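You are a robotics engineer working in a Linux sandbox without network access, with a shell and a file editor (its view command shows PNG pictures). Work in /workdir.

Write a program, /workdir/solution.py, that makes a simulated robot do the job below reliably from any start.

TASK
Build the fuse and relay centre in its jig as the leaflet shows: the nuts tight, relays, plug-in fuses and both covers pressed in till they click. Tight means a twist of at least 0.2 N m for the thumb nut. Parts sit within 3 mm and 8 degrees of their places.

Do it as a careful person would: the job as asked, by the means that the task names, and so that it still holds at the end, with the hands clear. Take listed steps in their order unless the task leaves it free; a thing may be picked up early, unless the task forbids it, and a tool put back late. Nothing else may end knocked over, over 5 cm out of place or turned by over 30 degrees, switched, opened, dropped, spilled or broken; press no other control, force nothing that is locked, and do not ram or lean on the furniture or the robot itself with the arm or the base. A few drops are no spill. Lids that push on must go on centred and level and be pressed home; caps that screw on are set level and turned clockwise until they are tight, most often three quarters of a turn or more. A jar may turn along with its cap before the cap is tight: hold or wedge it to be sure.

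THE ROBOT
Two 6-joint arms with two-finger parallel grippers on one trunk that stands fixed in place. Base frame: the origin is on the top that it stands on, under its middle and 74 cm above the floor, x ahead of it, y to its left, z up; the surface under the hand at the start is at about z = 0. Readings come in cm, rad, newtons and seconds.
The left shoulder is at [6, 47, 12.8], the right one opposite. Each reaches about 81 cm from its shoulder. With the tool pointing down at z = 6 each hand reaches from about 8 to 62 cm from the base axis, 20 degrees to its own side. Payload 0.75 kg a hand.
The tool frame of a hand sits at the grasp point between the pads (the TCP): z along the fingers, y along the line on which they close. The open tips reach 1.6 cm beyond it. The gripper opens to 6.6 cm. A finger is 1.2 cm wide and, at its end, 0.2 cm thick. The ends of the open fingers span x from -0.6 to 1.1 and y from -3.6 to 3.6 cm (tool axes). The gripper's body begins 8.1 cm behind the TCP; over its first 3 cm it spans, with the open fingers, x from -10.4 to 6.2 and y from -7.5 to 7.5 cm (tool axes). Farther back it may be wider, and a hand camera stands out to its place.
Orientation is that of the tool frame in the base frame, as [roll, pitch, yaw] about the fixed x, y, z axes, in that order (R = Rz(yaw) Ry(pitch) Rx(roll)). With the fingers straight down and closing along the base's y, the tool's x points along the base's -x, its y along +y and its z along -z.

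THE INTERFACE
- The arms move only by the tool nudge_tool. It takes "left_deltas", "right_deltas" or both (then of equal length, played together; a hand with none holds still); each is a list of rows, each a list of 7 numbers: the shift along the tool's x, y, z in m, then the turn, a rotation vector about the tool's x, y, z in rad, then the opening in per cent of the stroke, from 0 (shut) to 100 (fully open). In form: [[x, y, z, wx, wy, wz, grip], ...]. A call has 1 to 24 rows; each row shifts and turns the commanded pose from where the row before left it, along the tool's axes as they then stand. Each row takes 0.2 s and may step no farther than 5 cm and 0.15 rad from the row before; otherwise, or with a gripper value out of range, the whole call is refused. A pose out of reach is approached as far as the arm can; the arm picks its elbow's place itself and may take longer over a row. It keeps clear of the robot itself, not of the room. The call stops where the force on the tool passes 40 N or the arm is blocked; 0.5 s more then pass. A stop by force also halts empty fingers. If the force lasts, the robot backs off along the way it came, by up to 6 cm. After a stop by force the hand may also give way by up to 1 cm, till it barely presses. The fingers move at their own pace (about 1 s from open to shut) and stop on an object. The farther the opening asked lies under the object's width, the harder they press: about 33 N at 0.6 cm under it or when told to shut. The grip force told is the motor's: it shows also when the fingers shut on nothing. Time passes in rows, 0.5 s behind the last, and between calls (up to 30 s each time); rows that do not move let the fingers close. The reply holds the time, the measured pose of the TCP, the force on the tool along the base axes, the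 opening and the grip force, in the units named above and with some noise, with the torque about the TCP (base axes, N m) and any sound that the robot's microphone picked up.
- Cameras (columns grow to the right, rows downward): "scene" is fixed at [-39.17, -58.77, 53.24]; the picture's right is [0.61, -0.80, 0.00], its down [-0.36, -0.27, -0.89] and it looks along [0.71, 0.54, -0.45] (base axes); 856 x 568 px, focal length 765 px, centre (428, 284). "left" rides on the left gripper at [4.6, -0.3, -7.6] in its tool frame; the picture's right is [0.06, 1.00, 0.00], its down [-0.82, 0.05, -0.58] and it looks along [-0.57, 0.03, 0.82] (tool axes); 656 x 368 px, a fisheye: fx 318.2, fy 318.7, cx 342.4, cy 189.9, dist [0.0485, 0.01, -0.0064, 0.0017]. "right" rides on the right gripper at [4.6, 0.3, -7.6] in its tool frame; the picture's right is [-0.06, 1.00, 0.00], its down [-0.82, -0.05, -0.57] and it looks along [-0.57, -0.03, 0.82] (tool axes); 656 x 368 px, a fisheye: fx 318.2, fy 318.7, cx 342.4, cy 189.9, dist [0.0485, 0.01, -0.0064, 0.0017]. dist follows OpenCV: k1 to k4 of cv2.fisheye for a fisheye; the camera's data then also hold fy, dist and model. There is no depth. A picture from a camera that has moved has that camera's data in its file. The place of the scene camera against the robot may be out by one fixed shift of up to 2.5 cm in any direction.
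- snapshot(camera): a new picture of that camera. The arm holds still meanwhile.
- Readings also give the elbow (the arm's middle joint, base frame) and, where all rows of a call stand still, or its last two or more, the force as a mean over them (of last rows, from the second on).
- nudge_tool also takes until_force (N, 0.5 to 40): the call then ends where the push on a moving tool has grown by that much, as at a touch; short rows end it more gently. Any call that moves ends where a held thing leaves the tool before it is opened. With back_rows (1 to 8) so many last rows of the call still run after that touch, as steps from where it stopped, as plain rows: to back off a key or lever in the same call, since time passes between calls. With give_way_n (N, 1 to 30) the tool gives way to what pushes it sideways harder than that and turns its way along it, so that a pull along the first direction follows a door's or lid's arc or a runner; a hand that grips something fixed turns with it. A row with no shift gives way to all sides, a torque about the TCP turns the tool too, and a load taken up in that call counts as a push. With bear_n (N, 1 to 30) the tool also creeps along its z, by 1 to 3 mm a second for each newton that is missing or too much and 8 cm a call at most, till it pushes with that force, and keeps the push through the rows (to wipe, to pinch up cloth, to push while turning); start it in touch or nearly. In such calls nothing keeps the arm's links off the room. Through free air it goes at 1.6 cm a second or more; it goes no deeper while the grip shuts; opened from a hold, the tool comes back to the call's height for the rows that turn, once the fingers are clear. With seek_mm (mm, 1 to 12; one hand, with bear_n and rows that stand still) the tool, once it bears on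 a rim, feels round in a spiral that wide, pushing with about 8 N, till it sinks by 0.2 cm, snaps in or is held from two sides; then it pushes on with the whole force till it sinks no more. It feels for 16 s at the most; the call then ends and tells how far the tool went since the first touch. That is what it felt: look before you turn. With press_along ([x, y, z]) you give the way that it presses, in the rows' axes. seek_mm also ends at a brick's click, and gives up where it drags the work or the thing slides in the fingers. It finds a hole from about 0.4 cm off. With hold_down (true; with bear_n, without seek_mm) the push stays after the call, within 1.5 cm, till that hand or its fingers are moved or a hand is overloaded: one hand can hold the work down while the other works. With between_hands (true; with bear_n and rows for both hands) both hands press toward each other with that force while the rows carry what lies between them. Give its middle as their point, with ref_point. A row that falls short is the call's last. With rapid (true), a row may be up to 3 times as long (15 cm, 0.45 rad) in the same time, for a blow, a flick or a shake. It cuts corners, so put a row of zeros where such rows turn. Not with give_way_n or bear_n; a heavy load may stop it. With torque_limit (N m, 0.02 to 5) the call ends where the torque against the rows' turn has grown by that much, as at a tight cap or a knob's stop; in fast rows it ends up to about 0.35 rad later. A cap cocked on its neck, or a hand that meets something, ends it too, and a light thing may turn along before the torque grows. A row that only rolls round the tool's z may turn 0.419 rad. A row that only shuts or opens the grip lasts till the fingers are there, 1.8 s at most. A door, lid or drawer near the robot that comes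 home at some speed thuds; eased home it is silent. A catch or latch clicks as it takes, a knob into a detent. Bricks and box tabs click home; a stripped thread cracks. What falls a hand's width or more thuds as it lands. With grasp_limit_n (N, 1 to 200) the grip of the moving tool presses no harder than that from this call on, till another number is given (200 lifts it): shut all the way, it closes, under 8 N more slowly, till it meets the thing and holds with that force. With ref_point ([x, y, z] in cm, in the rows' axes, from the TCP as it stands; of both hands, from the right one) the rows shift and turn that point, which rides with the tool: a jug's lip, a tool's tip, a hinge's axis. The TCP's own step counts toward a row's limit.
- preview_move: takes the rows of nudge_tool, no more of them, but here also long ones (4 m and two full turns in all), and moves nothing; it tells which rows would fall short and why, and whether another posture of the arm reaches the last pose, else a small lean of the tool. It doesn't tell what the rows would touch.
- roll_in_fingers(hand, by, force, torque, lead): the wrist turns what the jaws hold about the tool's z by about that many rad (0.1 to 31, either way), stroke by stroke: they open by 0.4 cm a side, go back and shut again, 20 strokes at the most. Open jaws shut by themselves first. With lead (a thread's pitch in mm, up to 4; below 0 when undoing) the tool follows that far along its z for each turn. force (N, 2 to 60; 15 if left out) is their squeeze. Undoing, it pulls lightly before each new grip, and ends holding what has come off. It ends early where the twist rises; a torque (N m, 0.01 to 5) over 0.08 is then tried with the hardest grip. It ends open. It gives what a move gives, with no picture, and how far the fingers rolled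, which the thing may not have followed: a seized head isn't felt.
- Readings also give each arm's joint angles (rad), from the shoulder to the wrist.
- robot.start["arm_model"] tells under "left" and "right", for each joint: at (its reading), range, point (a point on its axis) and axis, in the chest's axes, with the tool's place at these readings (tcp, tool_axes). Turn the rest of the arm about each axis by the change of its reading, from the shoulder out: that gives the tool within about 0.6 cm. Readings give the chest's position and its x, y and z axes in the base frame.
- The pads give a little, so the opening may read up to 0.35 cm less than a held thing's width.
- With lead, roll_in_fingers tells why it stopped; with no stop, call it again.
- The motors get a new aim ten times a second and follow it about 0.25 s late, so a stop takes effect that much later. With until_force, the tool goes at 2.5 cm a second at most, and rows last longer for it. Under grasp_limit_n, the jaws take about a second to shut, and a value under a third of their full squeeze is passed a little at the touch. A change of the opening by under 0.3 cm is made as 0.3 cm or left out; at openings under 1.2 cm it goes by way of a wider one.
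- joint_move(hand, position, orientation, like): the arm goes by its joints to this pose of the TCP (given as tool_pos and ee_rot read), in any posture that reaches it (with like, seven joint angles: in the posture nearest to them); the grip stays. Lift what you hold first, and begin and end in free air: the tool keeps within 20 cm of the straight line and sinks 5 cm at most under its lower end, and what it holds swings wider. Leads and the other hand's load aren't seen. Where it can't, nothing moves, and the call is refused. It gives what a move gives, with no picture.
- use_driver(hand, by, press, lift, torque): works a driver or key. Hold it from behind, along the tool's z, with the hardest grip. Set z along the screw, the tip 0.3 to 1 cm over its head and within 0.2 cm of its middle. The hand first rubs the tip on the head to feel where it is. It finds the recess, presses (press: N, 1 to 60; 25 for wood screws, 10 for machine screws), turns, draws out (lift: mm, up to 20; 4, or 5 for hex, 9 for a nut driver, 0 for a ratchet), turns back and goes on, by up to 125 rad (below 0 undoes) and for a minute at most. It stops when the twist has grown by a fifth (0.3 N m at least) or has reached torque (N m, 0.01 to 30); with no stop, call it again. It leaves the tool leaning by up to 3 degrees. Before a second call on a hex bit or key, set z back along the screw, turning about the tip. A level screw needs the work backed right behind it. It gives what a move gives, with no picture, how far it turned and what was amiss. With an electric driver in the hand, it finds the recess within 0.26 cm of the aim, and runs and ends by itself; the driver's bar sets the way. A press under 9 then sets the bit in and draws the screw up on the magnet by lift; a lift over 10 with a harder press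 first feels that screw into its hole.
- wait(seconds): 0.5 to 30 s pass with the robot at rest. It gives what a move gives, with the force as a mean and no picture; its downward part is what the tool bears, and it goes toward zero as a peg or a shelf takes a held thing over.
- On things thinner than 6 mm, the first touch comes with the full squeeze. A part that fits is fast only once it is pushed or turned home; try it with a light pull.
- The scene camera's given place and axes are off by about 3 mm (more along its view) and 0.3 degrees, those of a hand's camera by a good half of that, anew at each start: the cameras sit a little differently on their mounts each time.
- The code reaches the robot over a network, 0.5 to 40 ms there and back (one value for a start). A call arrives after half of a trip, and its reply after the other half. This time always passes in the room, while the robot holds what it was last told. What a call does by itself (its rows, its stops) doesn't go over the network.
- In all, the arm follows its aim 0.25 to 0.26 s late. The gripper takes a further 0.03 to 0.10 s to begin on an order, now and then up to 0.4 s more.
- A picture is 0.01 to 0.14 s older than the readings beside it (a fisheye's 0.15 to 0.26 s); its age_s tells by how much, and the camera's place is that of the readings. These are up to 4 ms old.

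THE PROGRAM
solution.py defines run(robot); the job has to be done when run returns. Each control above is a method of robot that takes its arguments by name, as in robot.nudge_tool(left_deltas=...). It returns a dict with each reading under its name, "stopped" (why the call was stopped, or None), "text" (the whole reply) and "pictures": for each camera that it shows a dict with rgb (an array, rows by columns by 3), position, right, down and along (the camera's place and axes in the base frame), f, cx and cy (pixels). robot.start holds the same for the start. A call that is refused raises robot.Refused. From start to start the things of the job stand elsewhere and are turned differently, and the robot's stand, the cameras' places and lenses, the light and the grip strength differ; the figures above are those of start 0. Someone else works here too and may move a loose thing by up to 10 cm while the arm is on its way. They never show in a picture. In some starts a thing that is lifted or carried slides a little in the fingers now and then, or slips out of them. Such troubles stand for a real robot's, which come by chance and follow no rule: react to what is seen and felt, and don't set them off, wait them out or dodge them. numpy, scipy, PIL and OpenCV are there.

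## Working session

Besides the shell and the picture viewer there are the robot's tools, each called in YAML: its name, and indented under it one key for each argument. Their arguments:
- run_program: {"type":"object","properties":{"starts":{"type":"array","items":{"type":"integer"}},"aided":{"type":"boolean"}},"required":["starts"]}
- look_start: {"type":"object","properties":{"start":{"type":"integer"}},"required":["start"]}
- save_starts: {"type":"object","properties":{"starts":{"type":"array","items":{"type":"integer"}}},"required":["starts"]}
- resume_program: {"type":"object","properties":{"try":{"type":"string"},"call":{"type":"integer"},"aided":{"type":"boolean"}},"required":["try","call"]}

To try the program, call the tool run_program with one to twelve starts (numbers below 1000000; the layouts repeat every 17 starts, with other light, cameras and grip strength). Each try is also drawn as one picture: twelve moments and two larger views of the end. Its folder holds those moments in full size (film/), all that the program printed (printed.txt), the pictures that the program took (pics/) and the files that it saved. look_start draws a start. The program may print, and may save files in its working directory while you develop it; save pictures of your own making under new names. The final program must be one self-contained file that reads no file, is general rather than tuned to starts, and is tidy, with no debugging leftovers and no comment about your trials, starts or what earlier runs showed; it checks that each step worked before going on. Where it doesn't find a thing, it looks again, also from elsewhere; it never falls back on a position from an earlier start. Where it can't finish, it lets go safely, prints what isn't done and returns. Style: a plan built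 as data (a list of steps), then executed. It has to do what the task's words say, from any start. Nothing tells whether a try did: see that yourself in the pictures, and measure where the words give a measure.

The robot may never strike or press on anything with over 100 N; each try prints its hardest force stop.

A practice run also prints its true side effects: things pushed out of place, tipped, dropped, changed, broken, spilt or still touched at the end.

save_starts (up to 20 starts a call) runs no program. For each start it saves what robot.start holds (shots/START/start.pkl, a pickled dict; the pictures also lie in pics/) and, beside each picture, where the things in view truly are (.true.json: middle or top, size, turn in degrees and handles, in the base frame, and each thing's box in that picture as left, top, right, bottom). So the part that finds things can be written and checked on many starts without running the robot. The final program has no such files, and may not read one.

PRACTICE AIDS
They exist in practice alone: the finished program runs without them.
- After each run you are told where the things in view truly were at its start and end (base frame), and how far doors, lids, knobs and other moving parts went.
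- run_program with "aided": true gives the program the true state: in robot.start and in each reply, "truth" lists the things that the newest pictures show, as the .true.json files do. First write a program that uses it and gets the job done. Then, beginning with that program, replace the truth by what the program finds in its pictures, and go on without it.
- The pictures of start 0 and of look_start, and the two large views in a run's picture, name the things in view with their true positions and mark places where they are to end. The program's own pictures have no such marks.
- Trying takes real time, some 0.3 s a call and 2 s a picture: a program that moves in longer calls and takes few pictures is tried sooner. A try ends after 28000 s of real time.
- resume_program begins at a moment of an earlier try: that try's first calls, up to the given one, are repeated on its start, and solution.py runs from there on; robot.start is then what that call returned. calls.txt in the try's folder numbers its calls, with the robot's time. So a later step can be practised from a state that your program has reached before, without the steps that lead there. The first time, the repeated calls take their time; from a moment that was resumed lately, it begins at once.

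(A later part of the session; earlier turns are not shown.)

```bash
cd /workdir; for f in exp/skill3.py exp/skill4.py exp/skill5.py exp/skill6.py; do echo "#### $f"; cat $f; done; cat dev/tplan.py dev/clean.py dev/state.py; ls runs data
```

```text
#### exp/skill3.py
def on_studs(b,arm,part,local,entry,low):
    put=fetch(b,part,local,arm,0.3)
    local=inv(b.box.pose)@raised(put.tool,-0.3)@inv(put.grip.pose); P=(b.box.pose@local)[:3,3]
    b.travel(arm,raised(put.tool,entry+2.2))
    T=aim_at_box(b,arm,local); pt=apply(arm.in_hand,(0,0,low))
    def s(tag): print(tag,b.robot.n,arm.miss(T,pt).round(2),arm.force,arm.opening,tr(arm,P+[0,0,1],2.4),sound(arm.reply))
    for h in (1.6,0.9,0.4):
        arm.move(raised(T,entry+h))
    s('down')
    T2=aim_at_box(b,arm,local); T=T2; ckpt(b,'entry',local=local)
    for h in (0.1,-.2,-.5):
        arm.move(raised(T,entry+h),free=False); s('in %.1f'%h)
    return put,T,s
def run(robot):
    robot=Rec(robot,True); b,ex=restore(robot,'/workdir/runs/017_start0/ck/75.pkl'); robot.n=87; arm=b.arms['left']
    arm.resume(); T=arm.tool; part=arm.held; let_go(arm,2.4); part.fitted=True; arm.move(raised(T,4))
    for part,row in ((b.parts[1],ROW),(b.parts[2],-ROW)):
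        entry=STUD_TOP-WASHER_TOP-0.24
        put,T,s=on_studs(b,arm,part,shift(row,8.65,WASHER_TOP+0.24+0.55)@rot_z(90*DEG),entry,-.55)
        if arm.miss(T,(0,0,0))[2]<-entry+0.25:
            arm.nudge([[0.]*6+[arm.percent()]]*12,bear_n=6,seek_mm=3); s('seek'); arm.resume()
        else:
            for h in (0.5,0.0,-0.3):
                arm.move(raised(T,h),free=False); s('on %.1f'%h)
        arm.look()
        T=arm.tool; let_go(arm,put.opening); part.fitted=True; s('open'); arm.move(raised(T,4)); s('up'); arm.look()
    ckpt(b,'strips')
    part=b.parts[13]; local=shift(ROW,STUD_COLUMNS[0],STUD_TOP+1.05)
    put,T,s=on_studs(b,arm,part,local,0.0,-1.05)
    arm.look(); ckpt(b,'nut on')
    arm.read(robot.roll_in_fingers(hand='left',by=12,force=15,torque=0.3,lead=1.25)); s('roll')
    arm.look()
#### exp/skill4.py
def run(robot):
    robot=Rec(robot,True); b,ex=restore(robot,'/workdir/runs/018_start0/ck/187.pkl'); arm=b.arms['left']
    P=apply(b.box.pose,(ROW,STUD_COLUMNS[0],6)); T=arm.tool
    print('tool',T[:3,3],'nut',(T@arm.in_hand)[:3,3],'P',P)
    def s(tag): print(tag,b.robot.n,(arm.tool-T)[:3,3].round(2),'q5 %.2f'%arm.q[5],arm.force,arm.reply['left_ft_torque'][2],arm.opening,tr(arm,P,1.8),sound(arm.reply))
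    def roll(angle,step=0.4,**o):
        n=int(abs(angle)/step)+1
        arm.nudge([[0,0,0,0,0,angle/n,arm.percent()]]*n,**o); arm.aim=arm.aim+[0,0,0,0,0,angle]
    arm.set_grip(3.5); arm.move(raised(T,0.5)); s('up')
    z=0
    for k in range(12):
        roll(-2.3-arm.q[5])
        G=make_pose(T@rot_z(arm.q[5]-(-0.09)),T[:3,3]+[0,0,z]); arm.move(G,free=False); z-=0.09
        s('back')
        arm.set_grip(1.6); roll(4.6,torque_limit=0.3); s('turn')
        if arm.reply['stopped']: break
        arm.set_grip(3.5)
    ckpt(b,'tight')
    for k in range(12):
        roll(0.06,0.05); s('more')
#### exp/skill5.py
def run(robot):
    robot=Rec(robot,True); b,ex=restore(robot,'/workdir/runs/010_start0/ck/51.pkl'); arm=b.use(b.arms['right'])
    for part,row,col in ((b.parts[4],ROW,0),(b.parts[5],ROW,1)):
        half=part.shape.high[2]
        local=shift(row,POCKET_COLUMNS[col],DECK+0.55)@rot_z(90*DEG); entry=half-0.55
        put=fetch(b,part,local,arm)
        local=inv(b.box.pose)@put.tool@inv(put.grip.pose); P=(b.box.pose@local)[:3,3]
        b.travel(arm,raised(put.tool,entry+2.2))
        T=aim_at_box(b,arm,local); pt=apply(arm.in_hand,(0,0,-half))
        def s(tag): print(tag,b.robot.n,arm.miss(T,pt).round(2),arm.force,arm.opening,tr(arm,P,2.4),sound(arm.reply))
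        for h in (1.6,0.9,0.4):
            arm.move(raised(T,entry+h))
        s('down')
        T=aim_at_box(b,arm,local); ckpt(b,'entry',local=local)
        for h in (0.1,-.3,-.7,-1.0,-1.3,-1.6):
            arm.move(raised(T,entry+h),free=False); s('in %.1f'%h)
        arm.look()
        if arm.miss(T,pt)[2]<-0.05:
            arm.nudge([[0.]*6+[arm.percent()]]*12,bear_n=6,seek_mm=3,press_along=(arm.tool[:3,:3].T@-UP).tolist()); s('seek'); arm.resume()
        H=arm.tool; let_go(arm,put.opening); s('open'); arm.move(raised(H,4)); s('up'); arm.look(); ckpt(b,'loose')
        part.pose=b.box.pose@local; part.fitted=True
        T=tool_down(P+[0,0,half-1.0],0,0)@shift(-.2,0,-1.44); arm.grip=part.shape.high[0]*2+1.0; pt=TIP
        b.travel(arm,raised(T,3))
        for h in (2,1.3,.6,0): arm.move(raised(T,h))
        s('at'); arm.set_grip(0); s('grip')
        for f in (5,15,22,30,30):
            arm.nudge([[0.]*6+[arm.percent()]]*8,bear_n=f); s('bear %d'%f)
        arm.look(); H=arm.tool; arm.resume(); arm.set_grip(part.shape.high[0]*2+1.0); s('open'); arm.move(raised(H,4)); s('up')
#### exp/skill6.py
def run(robot):
    robot=Rec(robot,True); b,ex=restore(robot,'/workdir/runs/010_start0/ck/51.pkl'); arm=b.use(b.arms['right'])
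    T=tool_down(apply(b.box.pose,(0,-5.5,DECK)),0,0)@shift(-.3,0,-1.44); arm.grip=0
    b.travel(arm,raised(T,3))
    for h in (2,1.3,.6,0,-.2): arm.move(raised(T,h),free=h>0)
    q0=arm.q.copy(); a0=arm.aim.copy()
    def to(aim):
        st=to_twist(inv(arm.kin.forward(arm.aim))@arm.kin.forward(aim)); n=int(norm(st[:3])/1.0)+1
        poses=[arm.kin.forward(a) for a in np.linspace(arm.aim,aim,n+1)]
        rows=[[*(s[:3]/100).tolist(),*s[3:].tolist(),0] for s in [to_twist(inv(a)@c) for a,c in zip(poses,poses[1:])]]
        arm.nudge(rows+[[0.]*7]*3); arm.aim=aim
        F=np.array(arm.reply['right_mean force']); J=arm.read_kin.jacobian(arm.q)[:3]/100
        print(((aim-a0)*1000).round(0),'dq',((arm.q-q0)*1000).round(0),'F',F,'tau',(J.T@F).round(1)[[0,1,2,4]],arm.reply['stopped'])
        return not arm.reply['stopped']
    print(q0,arm.read_kin.jacobian(arm.q)[:3].round(0))
    for d in ([0,1,1,0,0,0],[0,1,.5,0,0,0],[0,1,.2,0,0,0]):
        for k in (0.02,0.04,0.06,0.08,0.1,0.12,0.14):
            if not to(a0+k*np.array(d)): return
            if norm(arm.force)>30: break
        to(a0)
        for h in (1,.4,0,-.2): arm.move(raised(T,h),free=h>0)
        q0=arm.q.copy(); a0=arm.aim.copy()
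from replay import *
import time
run='runs/008_start0'
R,L=start_of(run); b=Bench(R); A,V,box=calibrated(run); b.arms=A; b.box=Thing(BOX,box)
for kind,rest,xy,goal,h in [(FUSE_20,ON_FACE,(42,6),(2.6,-7.08,3.3),'right'),(POWER_RELAY,ON_FACE,(17.6,-14.7),(2.6,.24,3.6),'right'),(FUSE_20,ON_EDGE,(5,-21),(2.6,-7.08,3.3),'right'),(NUT,rot_y(61*DEG),(10,25),(2.6,6.1,5.5),'left'),(NUT,UPRIGHT,(44,-7),(2.6,6.1,5.5),'left'),(STRIP_150,UPRIGHT,(18,19),(2.6,8.65,4.8),'left')]:
  for yaw in (0,70,140,210,290):
    p=Part(kind,kind.lying(rest,*xy,yaw*DEG)); b.parts=[p]; t=time.time()
    try: take,put,final=plan_move(b,p,box@shift(*goal)@rot_z(90*DEG),A[h])
    except Trouble as e: print(kind.name,yaw,e); continue
    print(kind.name,yaw,final,take.arm.hand,'costs %.2f %.2f %.2f'%(take.cost,put.cost,take.grip.cost),'tilts %.0f %.0f'%(math.acos(-take.tool[2,2])/DEG,math.acos(-put.tool[2,2])/DEG),put.tool[:3,3],take.arm.reach(take.tool).round(1),'%.1fs'%(time.time()-t))
from state import *
import glob
CLEAN=['runs/024_start18','runs/024_start19']+sorted(glob.glob('runs/025_*'))
def load_clean(run):
    A,V=arms_views(run)
    st=pickle.load(open(sorted(glob.glob(f'{run}/ck/*.pkl'))[0],'rb'))
    for h,a in A.items(): a.offsets,a.mount,a.finger_mount,a.kin.shoulder=st['arms'][h][:4]
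    for v in V: v.arm.place(v)
    return A,V,st['box']
def far_views(V): return [v for v in V if v.tag in (None,'survey')]
FIX=pickle.load(open('/workdir/data/fix2.pkl','rb')) if os.path.exists('/workdir/data/fix2.pkl') else {}
def things_of(run,box):
    T=[Thing(BOX,box),Thing(POLE,np.eye(4))]+[Thing(ARM_BASE,shift(6,47*s)) for s in (1,-1)]
    for n,p in FIX[run].items(): T.append(Part(KINDS[n],p) if n in KINDS else Thing(getattr(sol,n),p))
    return T
OFF=np.array([.45,.12,.05])
def family(kind): 
    n=kind.name
    return 'strip fuse' if 'strip' in n else 'plug-in fuse' if 'fuse' in n else 'copper busbar' if n=='busbar' else n
from replay import *
import sol
KINDS={k.name:k for k in vars(sol).values() if isinstance(k,Kind)}
def from_ck(run,n):
    st=pickle.load(open(f'{run}/ck/{n}.pkl','rb'))
    class R: start=st['start']
    A={h:Arm(R,h) for h in('left','right')}
    for h,a in A.items(): a.offsets,a.mount,a.finger_mount,a.kin.shoulder,a.aim,a.bias,a.aim_known,a.grip,i,a.in_hand=st['arms'][h]
    return A,st
def view_at(run,A,n0,L=None):
    for n,name,kw,rep,dt in L or load(run):
        if 'left_tool_pos' in rep:
            for a in A.values(): a.read(rep)
        if n==n0 and name=='snapshot':
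            h=kw['camera']; a=A[h]
            class Rb:
                def wait(s,seconds): return a.reply
                def snapshot(s,camera): return {'pictures':{h:pic(run,n,h,rep['pictures'][h])}}
            a.robot=Rb(); v=a.look(); v.truth=rep.get('truth'); v.n=n; return v
data:
armD.pkl
ba0.pkl
boxP.pkl
calib.pkl
close_18.pkl
close_19.pkl
close_20.pkl
close_21.pkl
close_22.pkl
close_23.pkl
close_24.pkl
close_26.pkl
close_27.pkl
close_28.pkl
close_29.pkl
close_30.pkl
cols.pkl
fix0.pkl
fix1.pkl
fix2.pkl
self.pkl
sight.pkl

runs:
002_start1
003_start0
004_start0
005_start0
005_start17
005_start34
005_start4
006_start17
007_start1
008_start0
008_start11
008_start12
008_start13
008_start15
008_start2
008_start3
008_start5
008_start6
008_start7
008_start8
008_start9
009_start0
010_start0
011_start0
011_start4
012_start0
013_start0
014_start0
015_start0
016_start0
017_start0
018_start0
019_start0
020_start0
021_start0
022_start0
024_start18
024_start19
025_start20
025_start21
025_start22
025_start23
025_start24
025_start26
025_start27
025_start28
025_start29
025_start30
026_start0
```

View /workdir/start0/pics/000_scene.png

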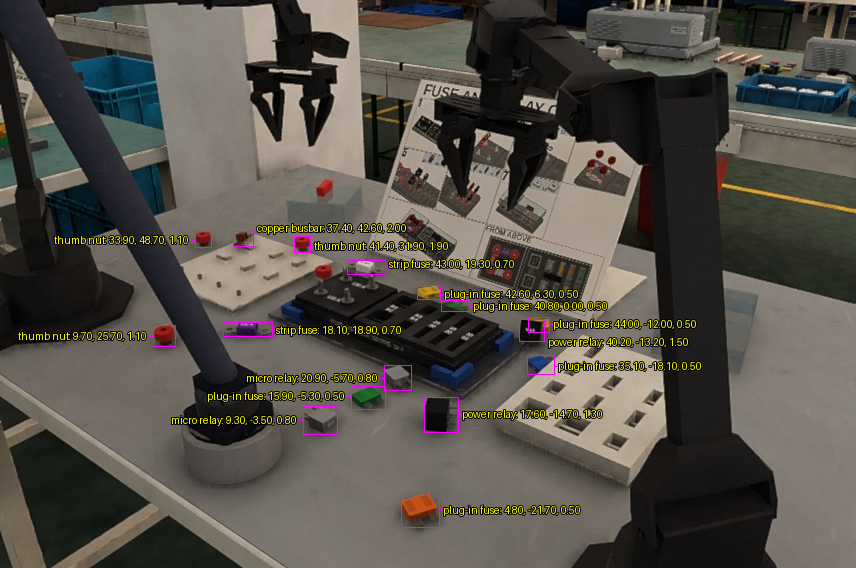

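```bash
cd /workdir; grep -h -i "seek" runs/01[5-9]*/printed.txt runs/02[0-2]*/printed.txt | cut -c1-420 | head; echo; for r in 019 020 021 022; do echo "== $r"; cut -c1-230 runs/${r}_start0/printed.txt | tail -42 | head -60 | grep -v "^   " | head -44; done | head -130
```

```text
seek 117 [ 0.25 -0.14  0.67 -0.01  0.01  0.01] [4.3 2.9 7.2] 0.78 [([33.2, -6.6, 3.4], 2)] the right tool went since the first touch: [-0.01, -0.01, -0.01]
seek 126 [ 0.38  0.01  0.64 -0.03  0.01 -0.  ] [-5.4 -7.4 19.8] 0.79 [([33.0, -6.8, 3.4], 2)] the right tool went since the first touch: [0.0, -0.03, -0.1]
seek 116 [0.2  0.31 0.22 0.03 0.01 0.  ] [ 1.9 -3.2  4.7] 1.57 [([33.0, 11.5, 4.7], -90.0, 1)] the left tool went since the first touch: [-0.21, -0.34, -1.73] | stopped in row 12 (left hand): it sank and bears again, or is held from two sides; the commanded pose is now the measured one
seek 85 [ 0.17 -0.29  0.48 -0.01  0.    0.01] [0.2 2.1 4.2] 2.68 [([33.1, 3.7, 4.3], -111.0, 91)] the right tool went since the first touch: [-0.21, 0.26, -0.61] | stopped in row 12 (right hand): it sank and bears again, or is held from two sides; the commanded pose is now the measured one

== 019
start 188 [0. 0. 0.] q5 -0.09 [ 1.  -2.7 11.2] 0.03 2.46 [([33.1, 14.2, 6.2], 157.0, 0)] 
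[[-3.054  3.054]
 [-1.815  1.222]
 [ 0.035  3.107]
 [-3.054  3.054]
 [-1.833  2.199]
 [-3.054  3.054]]
back 190 [-0.11  0.16 -0.41] q5 -2.29 [ 0.5 -0.5  1.4] -0.04 3.46 [([33.1, 14.2, 6.2], 157.0, 0)] 
turn 192 [-0.24 -0.   -0.5 ] q5 2.29 [ 2.3 -3.6  0.7] 0.1 2.44 [([33.0, 14.2, 6.2], -103.0, 0)] 
back 195 [-0.19  0.25 -0.54] q5 -2.29 [ 1.3 -0.5  1.7] -0.01 3.45 [([33.0, 14.2, 6.2], -104.0, 0)] 
turn 197 [-0.25  0.01 -0.61] q5 2.29 [ 1.4 -3.   4. ] 0.04 2.48 [([33.1, 14.2, 6.1], -7.0, 0)] 
back 200 [-0.09  0.22 -0.67] q5 -2.29 [ 1.4 -2.   1.6] 0.02 3.48 [([33.1, 14.2, 6.1], -7.0, 0)] 
turn 202 [-0.26 -0.   -0.73] q5 2.29 [ 0.7 -3.4  1. ] 0.01 2.48 [([33.0, 14.2, 6.0], 91.0, 0)] 
back 205 [-0.12  0.21 -0.76] q5 -2.29 [ 1.9 -2.2  1.5] -0.04 3.48 [([33.0, 14.2, 6.0], 91.0, 0)] 
turn 207 [-0.17 -0.04 -0.82] q5 2.29 [-2.3  0.3  0.5] 0.0 2.46 [([33.1, 14.2, 5.9], -171.0, 0)] 
back 210 [-0.21  0.17 -0.9 ] q5 -2.30 [ 2.6 -2.8  6. ] -0.02 3.46 [([33.1, 14.2, 5.9], -171.0, 0)] 
turn 212 [-0.22 -0.02 -0.93] q5 2.28 [-1.1 -0.3  0.2] 0.03 2.44 [([33.0, 14.2, 5.9], -72.0, 1)] 
back 215 [-0.46  1.91 -0.75] q5 -0.05 [0.3 0.9 1.4] 0.03 3.54 [([33.1, 14.1, 5.8], -73.0, 0)] 
turn 217 [ 0.68  2.85 -0.65] q5 3.05 [9.  6.2 7.7] 0.24 1.45 [([33.0, 14.1, 5.8], -9.0, 0)] left hand out of reach, approached as far as the arm can: row 9 (row 9: joint 6 at its end (1 is at the shoulder); short by 0.3 cm and 0.3
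back 220 [-2.85 -0.28 -0.71] q5 -1.84 [ 1.2 -2.5  2.1] -0.07 3.49 [([33.1, 14.2, 5.8], -76.0, 0)] 
turn 222 [-2.76 -0.26 -0.82] q5 2.74 [0.1 0.1 0.9] 0.06 1.6 [([33.2, 14.1, 5.8], -48.0, 0)] 
back 225 [-3.32 -0.68 -0.75] q5 1.22 [-1.6  2.   0. ] -0.08 3.51 [([33.1, 14.2, 5.8], -68.0, 0)] 
turn 227 [-3.33 -0.73 -0.74] q5 3.05 [ 1.9 -1.7  0.8] 0.03 1.6 [([33.1, 14.2, 5.8], -70.0, 0)] left hand out of reach, approached as far as the arm can: row 5 (row 5: joint 6 at its end (1 is at the shoulder); short by 0.1 cm and 
back 230 [-3.31 -0.74 -0.7 ] q5 1.20 [-0.3  1.4  1.3] -0.06 3.49 [([33.1, 14.1, 5.8], -74.0, 0)] 
turn 232 [-3.41 -0.89 -0.71] q5 3.06 [ 0.7 -1.8  1.3] 0.08 1.6 [([33.1, 14.1, 5.8], -75.0, 0)] left hand out of reach, approached as far as the arm can: row 6 (row 6: joint 6 at its end (1 is at the shoulder); short by 0.1 cm and 
back 235 [-3.27 -0.8  -0.68] q5 1.16 [-1.5  1.5 -0.9] -0.11 3.48 [([33.1, 14.1, 5.8], -74.0, 0)] 
turn 237 [-3.25 -0.91 -0.66] q5 3.06 [ 1.2 -0.9  1.9] 0.04 1.57 [([33.1, 14.1, 5.8], -76.0, 0)] left hand out of reach, approached as far as the arm can: row 6 (row 6: joint 6 at its end (1 is at the shoulder); short by 0.1 cm and
CKPT 237 tight
more 240 [-3.62 -1.09 -0.73] q5 3.06 [ 2.1 -3.7  1.7] 0.05 1.57 [([33.1, 14.1, 5.8], -76.0, 0)] 
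more 241 [-3.95 -1.23 -0.81] q5 3.06 [ 1.7 -3.4  1.3] 0.0 1.57 [([33.1, 14.1, 5.8], -76.0, 0)] 
more 242 [-4.29 -1.37 -0.96] q5 3.06 [ 2.  -2.9  3. ] 0.05 1.57 [([33.1, 14.1, 5.8], -76.0, 0)] 
more 243 [-4.32 -1.4  -0.97] q5 3.06 [ 5.  -3.6  7.4] 0.16 1.54 [([33.1, 14.1, 5.8], -76.0, 0)] 
== 020
tool [33.632 14.359  7.889] nut [33.779 14.337  6.305] P [33.777 14.342  6.   ]
up 190 [-0.14 -0.11  0.45] q5 -0.10 [-0.1  0.9 -2.8] -0.02 3.46 [([33.1, 14.2, 6.2], 157.0, 0)] 
back 192 [ 0.13 -0.04  0.06] q5 -2.29 [ 1.4 -0.7  3.1] 0.04 3.46 [([33.1, 14.2, 6.2], 157.0, 0)] 
turn 194 [ 0.05  0.   -0.21] q5 2.29 [ 1.1 -2.6  7.6] 0.07 2.44 [([33.1, 14.2, 6.2], -105.0, 0)] 
back 197 [-0.   -0.06 -0.  ] q5 -2.29 [-0.1  1.3 -4.1] -0.02 3.55 [([33.1, 14.2, 6.2], -106.0, 0)] 
turn 199 [ 0.01 -0.04  0.17] q5 2.30 [ 2.6 -3.8  0.1] 0.03 2.46 [([33.0, 14.2, 6.2], -9.0, 1)] 
back 202 [-0.14  0.3  -0.  ] q5 -2.29 [ 0.3 -0.3  2. ] 0.05 3.46 [([33.0, 14.2, 6.1], -12.0, 0)] 
turn 204 [-0.31 -0.01 -0.17] q5 2.29 [-2.   0.5  5.8] 0.08 2.49 [([33.2, 14.2, 6.0], 89.0, 0)] 
back 207 [-0.05 -0.04 -0.1 ] q5 -2.29 [ 1.  -0.1 -2.8] 0.01 3.49 [([33.2, 14.2, 6.0], 162.0, 0)] 
turn 209 [ 0.08 -0.08 -0.02] q5 2.30 [0.6 0.2 0.2] 0.0 2.44 [([33.1, 14.1, 6.0], -101.0, 1)] 
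back 212 [ 0.15 -0.11  0.05] q5 -2.30 [-1.5  0.7  0.2] 0.01 3.45 [([33.1, 14.1, 5.9], -102.0, 0)] 
turn 214 [ 0.03 -0.07 -0.13] q5 2.29 [-3.1  3.7  0.5] 0.03 2.48 [([33.2, 14.1, 5.8], -5.0, 0)] 
back 217 [ 0.02  0.01 -0.59] q5 -2.30 [ 1.1 -1.9  3.4] 0.0 3.48 [([33.2, 14.1, 5.8], -5.0, 0)] 
turn 219 [-0.14 -0.02 -0.82] q5 2.29 [0.6 0.2 3.2] 0.01 2.48 [([33.1, 14.2, 5.7], 93.0, 0)] 
back 222 [-0.11  0.02 -0.71] q5 -2.30 [-4.3  5.4 -1.4] -0.01 3.48 [([33.1, 14.2, 5.7], 92.0, 0)] 
turn 224 [-0.02 -0.06 -0.69] q5 2.29 [ 0.  -0.8  0.4] 0.06 2.44 [([33.1, 14.2, 5.7], -169.0, 0)] 
back 227 [-0.19  0.18 -0.67] q5 -2.30 [ 6.  -5.  -0.8] 0.0 3.45 [([33.1, 14.2, 5.6], -170.0, 0)] 
turn 229 [-0.36  0.   -0.47] q5 2.29 [ 5.3 -7.2  1. ] 0.02 2.44 [([32.9, 14.2, 5.8], -70.0, 2)] 
back 232 [ 0.05 -0.09 -0.79] q5 -2.29 [-4.   5.2 -0.4] 0.04 3.45 [([33.0, 14.2, 5.5], -52.0, 0)] 
turn 234 [ 0.1  -0.12 -0.84] q5 0.89 [-0.7  1.1 -0.2] -0.21 2.44 [([33.2, 14.1, 5.5], 154.0, 0)] stopped in row 10 (left hand): the torque grew by the amount asked; the commanded pose is now the measured one
CKPT 234 tight
more 235 [ 0.1  -0.12 -0.84] q5 0.91 [0.4 0.7 0.4] 0.25 2.44 [([33.2, 14.1, 5.5], 154.0, 0)] 
more 236 [ 0.1  -0.11 -0.83] q5 0.97 [ 2.3 -1.9  2.4] 0.23 2.44 [([33.2, 14.1, 5.5], 151.0, 0)] 
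more 237 [ 0.09 -0.1  -0.84] q5 1.02 [ 1.2 -3.1  3. ] 0.34 2.44 [([33.2, 14.1, 5.5], 149.0, 0)] 
more 238 [ 0.1  -0.09 -0.85] q5 1.07 [0.3 0.3 1.1] 0.35 2.44 [([33.2, 14.1, 5.5], 146.0, 0)] 
more 239 [ 0.1  -0.07 -0.86] q5 1.13 [-0.5  0.   1.1] 0.41 2.44 [([33.2, 14.1, 5.5], 144.0, 0)] 
more 240 [ 0.11 -0.06 -0.85] q5 1.19 [ 1.6 -2.6  1.8] 0.48 2.46 [([33.2, 14.1, 5.5], 142.0, 0)] 
more 241 [ 0.13 -0.03 -0.82] q5 1.25 [-0.9  0.1  1.6] 0.46 2.46 [([33.2, 14.1, 5.5], 141.0, 0)] 
more 242 [ 0.16 -0.   -0.83] q5 1.31 [0.3 0.6 2.9] 0.46 2.48 [([33.2, 14.1, 5.5], 139.0, 0)] 
more 243 [ 0.19  0.06 -0.84] q5 1.38 [ 3.8 -2.   3.5] 0.41 2.48 [([33.2, 14.1, 5.5], 139.0, 0)] 
more 244 [ 0.26  0.11 -0.84] q5 1.45 [1.8 0.9 0.4] 0.23 2.46 [([33.2, 14.1, 5.5], 138.0, 0)] 
more 245 [ 0.3   0.14 -0.84] q5 1.51 [2.  0.9 0.7] 0.26 2.43 [([33.1, 14.1, 5.5], 138.0, 0)] 
more 246 [ 0.33  0.12 -0.83] q5 1.56 [ 3.  -0.4  0.2] 0.35 2.43 [([33.1, 14.1, 5.5], 138.0, 0)] 
== 021
seek 85 [ 0.17 -0.29  0.48 -0.01  0.    0.01] [0.2 2.1 4.2] 2.68 [([33.1, 3.7, 4.3], -111.0, 91)] the right tool went since the first touch: [-0.21, 0.26, -0.61] | stopped in row 12 (right hand): it sank and bears again, or is hel
open 86 [ 0.07 -0.21  0.45 -0.01  0.01  0.01] [2.6 2.6 1.4] 3.38 [([33.1, 3.7, 4.2], 87.0, 90)] 
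up 87 [ 0.37 -0.1  -3.05 -0.   -0.    0.  ] [ 0.  -0.9 -4.8] 3.39 [([33.1, 3.7, 4.2], 12.0, 90)] 
CKPT 89 loose
at 95 [ 0.01 -0.14  0.   -0.    0.    0.  ] [ 8.1 14.9 -0.2] 3.69 [([33.1, 3.7, 4.2], 12.0, 90)] 
grip 96 [ 0.09 -0.16  0.04 -0.01 -0.   -0.01] [ 7.8 15.6  0.8] 2.48 [([33.1, 3.8, 4.2], 102.0, 90)] 
bear 5 97 [ 0.1  -0.16  0.04 -0.01  0.   -0.01] [5.5 8.9 7.7] 2.48 [([33.1, 3.8, 4.2], -133.0, 90)] 
bear 15 98 [ 0.08 -0.17  0.04 -0.03  0.01 -0.01] [-0.6  0.4 17.6] 2.48 [([33.1, 3.8, 4.2], 0.0, 90)] 
bear 22 99 [ 0.07 -0.18  0.06 -0.04  0.02 -0.01] [-4.7 -8.  25.1] 2.49 [([33.1, 3.8, 4.2], 0.0, 90)] 
bear 30 100 [-0.03 -0.19  0.2  -0.05  0.02 -0.01] [ -7.6 -12.3  33. ] 2.49 [([33.1, 3.8, 4.2], 0.0, 90)] 
bear 30 101 [-0.04 -0.19  0.2  -0.05  0.02 -0.01] [ -8.6 -13.3  32.9] 2.49 [([33.1, 3.8, 4.2], 0.0, 90)] 
open 104 [-0.25 -0.26  1.07 -0.05  0.02 -0.02] [-12.4 -22.1  23.4] 3.3 [([33.2, 3.8, 4.3], 2.0, 90)] 
up 105 [-0.18 -0.31  0.27 -0.02  0.    0.01] [ -7.5 -14.7  -3.4] 3.58 [([33.2, 4.0, 5.0], 11.0, 88)] 
  inspect micro relay [0.38, 0.36, 0.33, 0.29, 0.25, 0.25, 0.23] [21.73 -5.42  0.71] z axis [-0.05 -0.07  1.  ]
  plan True right tilts 5 0 0.0 3.8000000000000003
down 126 [ 0.08 -0.07 -1.61 -0.    0.    0.  ] [1.1 3.3 3. ] 2.11 [] 
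CKPT 128 entry
in 0.1 129 [-0.   -0.04 -1.23 -0.    0.   -0.01] [0.6 2.8 2.5] 2.11 [([33.3, -1.9, 6.0], 33.0, 92)] 
in -0.3 130 [-0.07 -0.02 -0.93 -0.    0.   -0.  ] [1.5 2.4 2.7] 2.11 [([33.3, -1.9, 5.7], 35.0, 92)] 
in -0.7 131 [-0.04 -0.08 -0.41 -0.    0.    0.  ] [0.9 2.  3.7] 2.11 [([33.3, -1.8, 5.2], 33.0, 92)] 
in -1.0 132 [ 0.   -0.14 -0.29 -0.   -0.   -0.  ] [ 5.3 10.9  1.2] 2.1 [([33.3, -1.8, 5.1], 31.0, 92)] 
in -1.3 133 [-0.04 -0.02 -0.13 -0.   -0.   -0.  ] [ 6.9 11.7  0.7] 2.1 [([33.3, -1.9, 4.9], 31.0, 92)] 
in -1.6 134 [ 0.03 -0.08  0.38  0.    0.   -0.  ] [ 0.1 -0.2  5.5] 2.1 [([33.3, -1.8, 4.4], 37.0, 92)] 
open 137 [ 0.12 -0.08  0.64  0.01  0.   -0.  ] [-0.2 -2.4  0.8] 2.81 [([33.1, -1.7, 4.4], 90.0, 120)] 
up 138 [ 0.2   0.05 -3.41  0.01 -0.   -0.  ] [-1.  -0.8 -3.8] 2.81 [([33.1, -1.7, 4.4], 90.0, 120)] 
CKPT 140 loose
at 145 [ 0.07 -0.09 -0.06 -0.   -0.    0.  ] [1.4 1.9 3.3] 2.5 [([33.1, -1.7, 4.3], 90.0, 109)] 
grip 146 [ 0.    0.6  -0.19  0.01 -0.01  0.01] [-2.  -3.1 -1.7] 0.55 [([33.1, -2.0, 4.4], 90.0, 97)] stopped in row 1 (right hand): the force on the tool passed its limit at 40 N (the readings are from after the stop); the command
bear 5 147 [ 0.01  0.34 -0.18  0.   -0.01  0.  ] [3.3 6.3 7.7] 0.0 [([33.1, -1.7, 4.4], 90.0, 120)] 
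bear 15 148 [-0.06  0.15 -0.05 -0.02  0.01  0.  ] [ 3.2  8.3 16.1] 0.0 [([33.1, -1.7, 4.4], 90.0, 120)] 
bear 22 149 [-0.18 -0.28  0.25 -0.05  0.02  0.01] [ 1.8  6.8 24.5] 0.0 [([33.1, -1.8, 4.4], 90.0, 121)] 
bear 30 150 [-0.27 -0.73  0.46 -0.07  0.03  0.  ] [ 1.2  9.1 32.7] 0.0 [([33.1, -1.7, 4.5], 89.0, 126)] 
bear 30 151 [-0.32 -0.82  0.56 -0.08  0.03  0.01] [ 2.   9.1 33.6] 0.0 [([33.1, -1.7, 4.5], 89.0, 127)] 
open 154 [-0.27 -1.74  0.37 -0.11  0.05  0.01] [ 3.8 15.8 20.5] 2.11 [([33.1, -1.9, 4.5], 90.0, 126)] 
up 155 [-0.28  0.47 -0.44 -0.01  0.01  0.01] [-5.  -8.  -1.5] 2.5 [] 
== 022
[ 1.068  0.629  1.222 -0.04   1.302  1.047] [[-44.  -4. -14. -17.  -9.  -0.]
 [ 25.  -7. -25.   9. -18.  -0.]
 [  0. -51. -29.  -1.   0.   0.]]
[ 0. 20. 20.  0.  0.  0.] dq [-0. -1.  3.  2. -3.  0.] F [ 0.37  0.82 17.73] tau [ 0.  -9.1 -5.3 -0.1] None
[ 0. 40. 40.  0.  0.  0.] dq [-0. -2.  5.  2. -5.  0.] F [ 3.06  5.85 31.2 ] tau [  0.1 -16.4 -10.8  -1.3] None
[0. 0. 0. 0. 0. 0.] dq [-1.  2. -1.  2. -6.  0.] F [-4.75 -9.13  0.55] tau [-0.2  0.5  2.8  2.1] None
[ 0. 20. 10.  0.  0.  0.] dq [ 1. -1.  2. -2. -2.  0.] F [-0.69  0.74 20.45] tau [  0.5 -10.4  -5.9   0. ] None
[ 0. 40. 20.  0.  0.  0.] dq [ 2. -3.  3. -4. -4. -1.] F [-0.19  0.94 31.18] tau [  0.3 -15.9  -9.1  -0. ] None
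[0. 0. 0. 0. 0. 0.] dq [ 1. -2.  3. -2. -4. -7.] F [-3.77 -4.64 11.51] tau [ 0.5 -5.4 -1.6  1.2] None
[ 0. 20.  4.  0.  0.  0.] dq [-1. -1.  2.  2. -2. -2.] F [ 2.45  5.92 17.45] tau [ 0.4 -9.4 -6.8 -1.2] None
[ 0. 40.  8.  0.  0.  0.] dq [-1. -3.  4.  2. -4. -2.] F [-0.93 -1.33 23.29] tau [  0.1 -11.8  -6.2   0.4] None
[ 0. 60. 12.  0.  0.  0.] dq [-1. -4.  7.  3. -7. -4.] F [ 1.92  3.34 35.62] tau [ -0.  -18.5 -11.3  -0.7] None
[0. 0. 0. 0. 0. 0.] dq [-1. -4.  7.  3. -7. -4.] F [3.02 6.53 7.98] tau [ 0.3 -4.6 -4.3 -1.4] None
```

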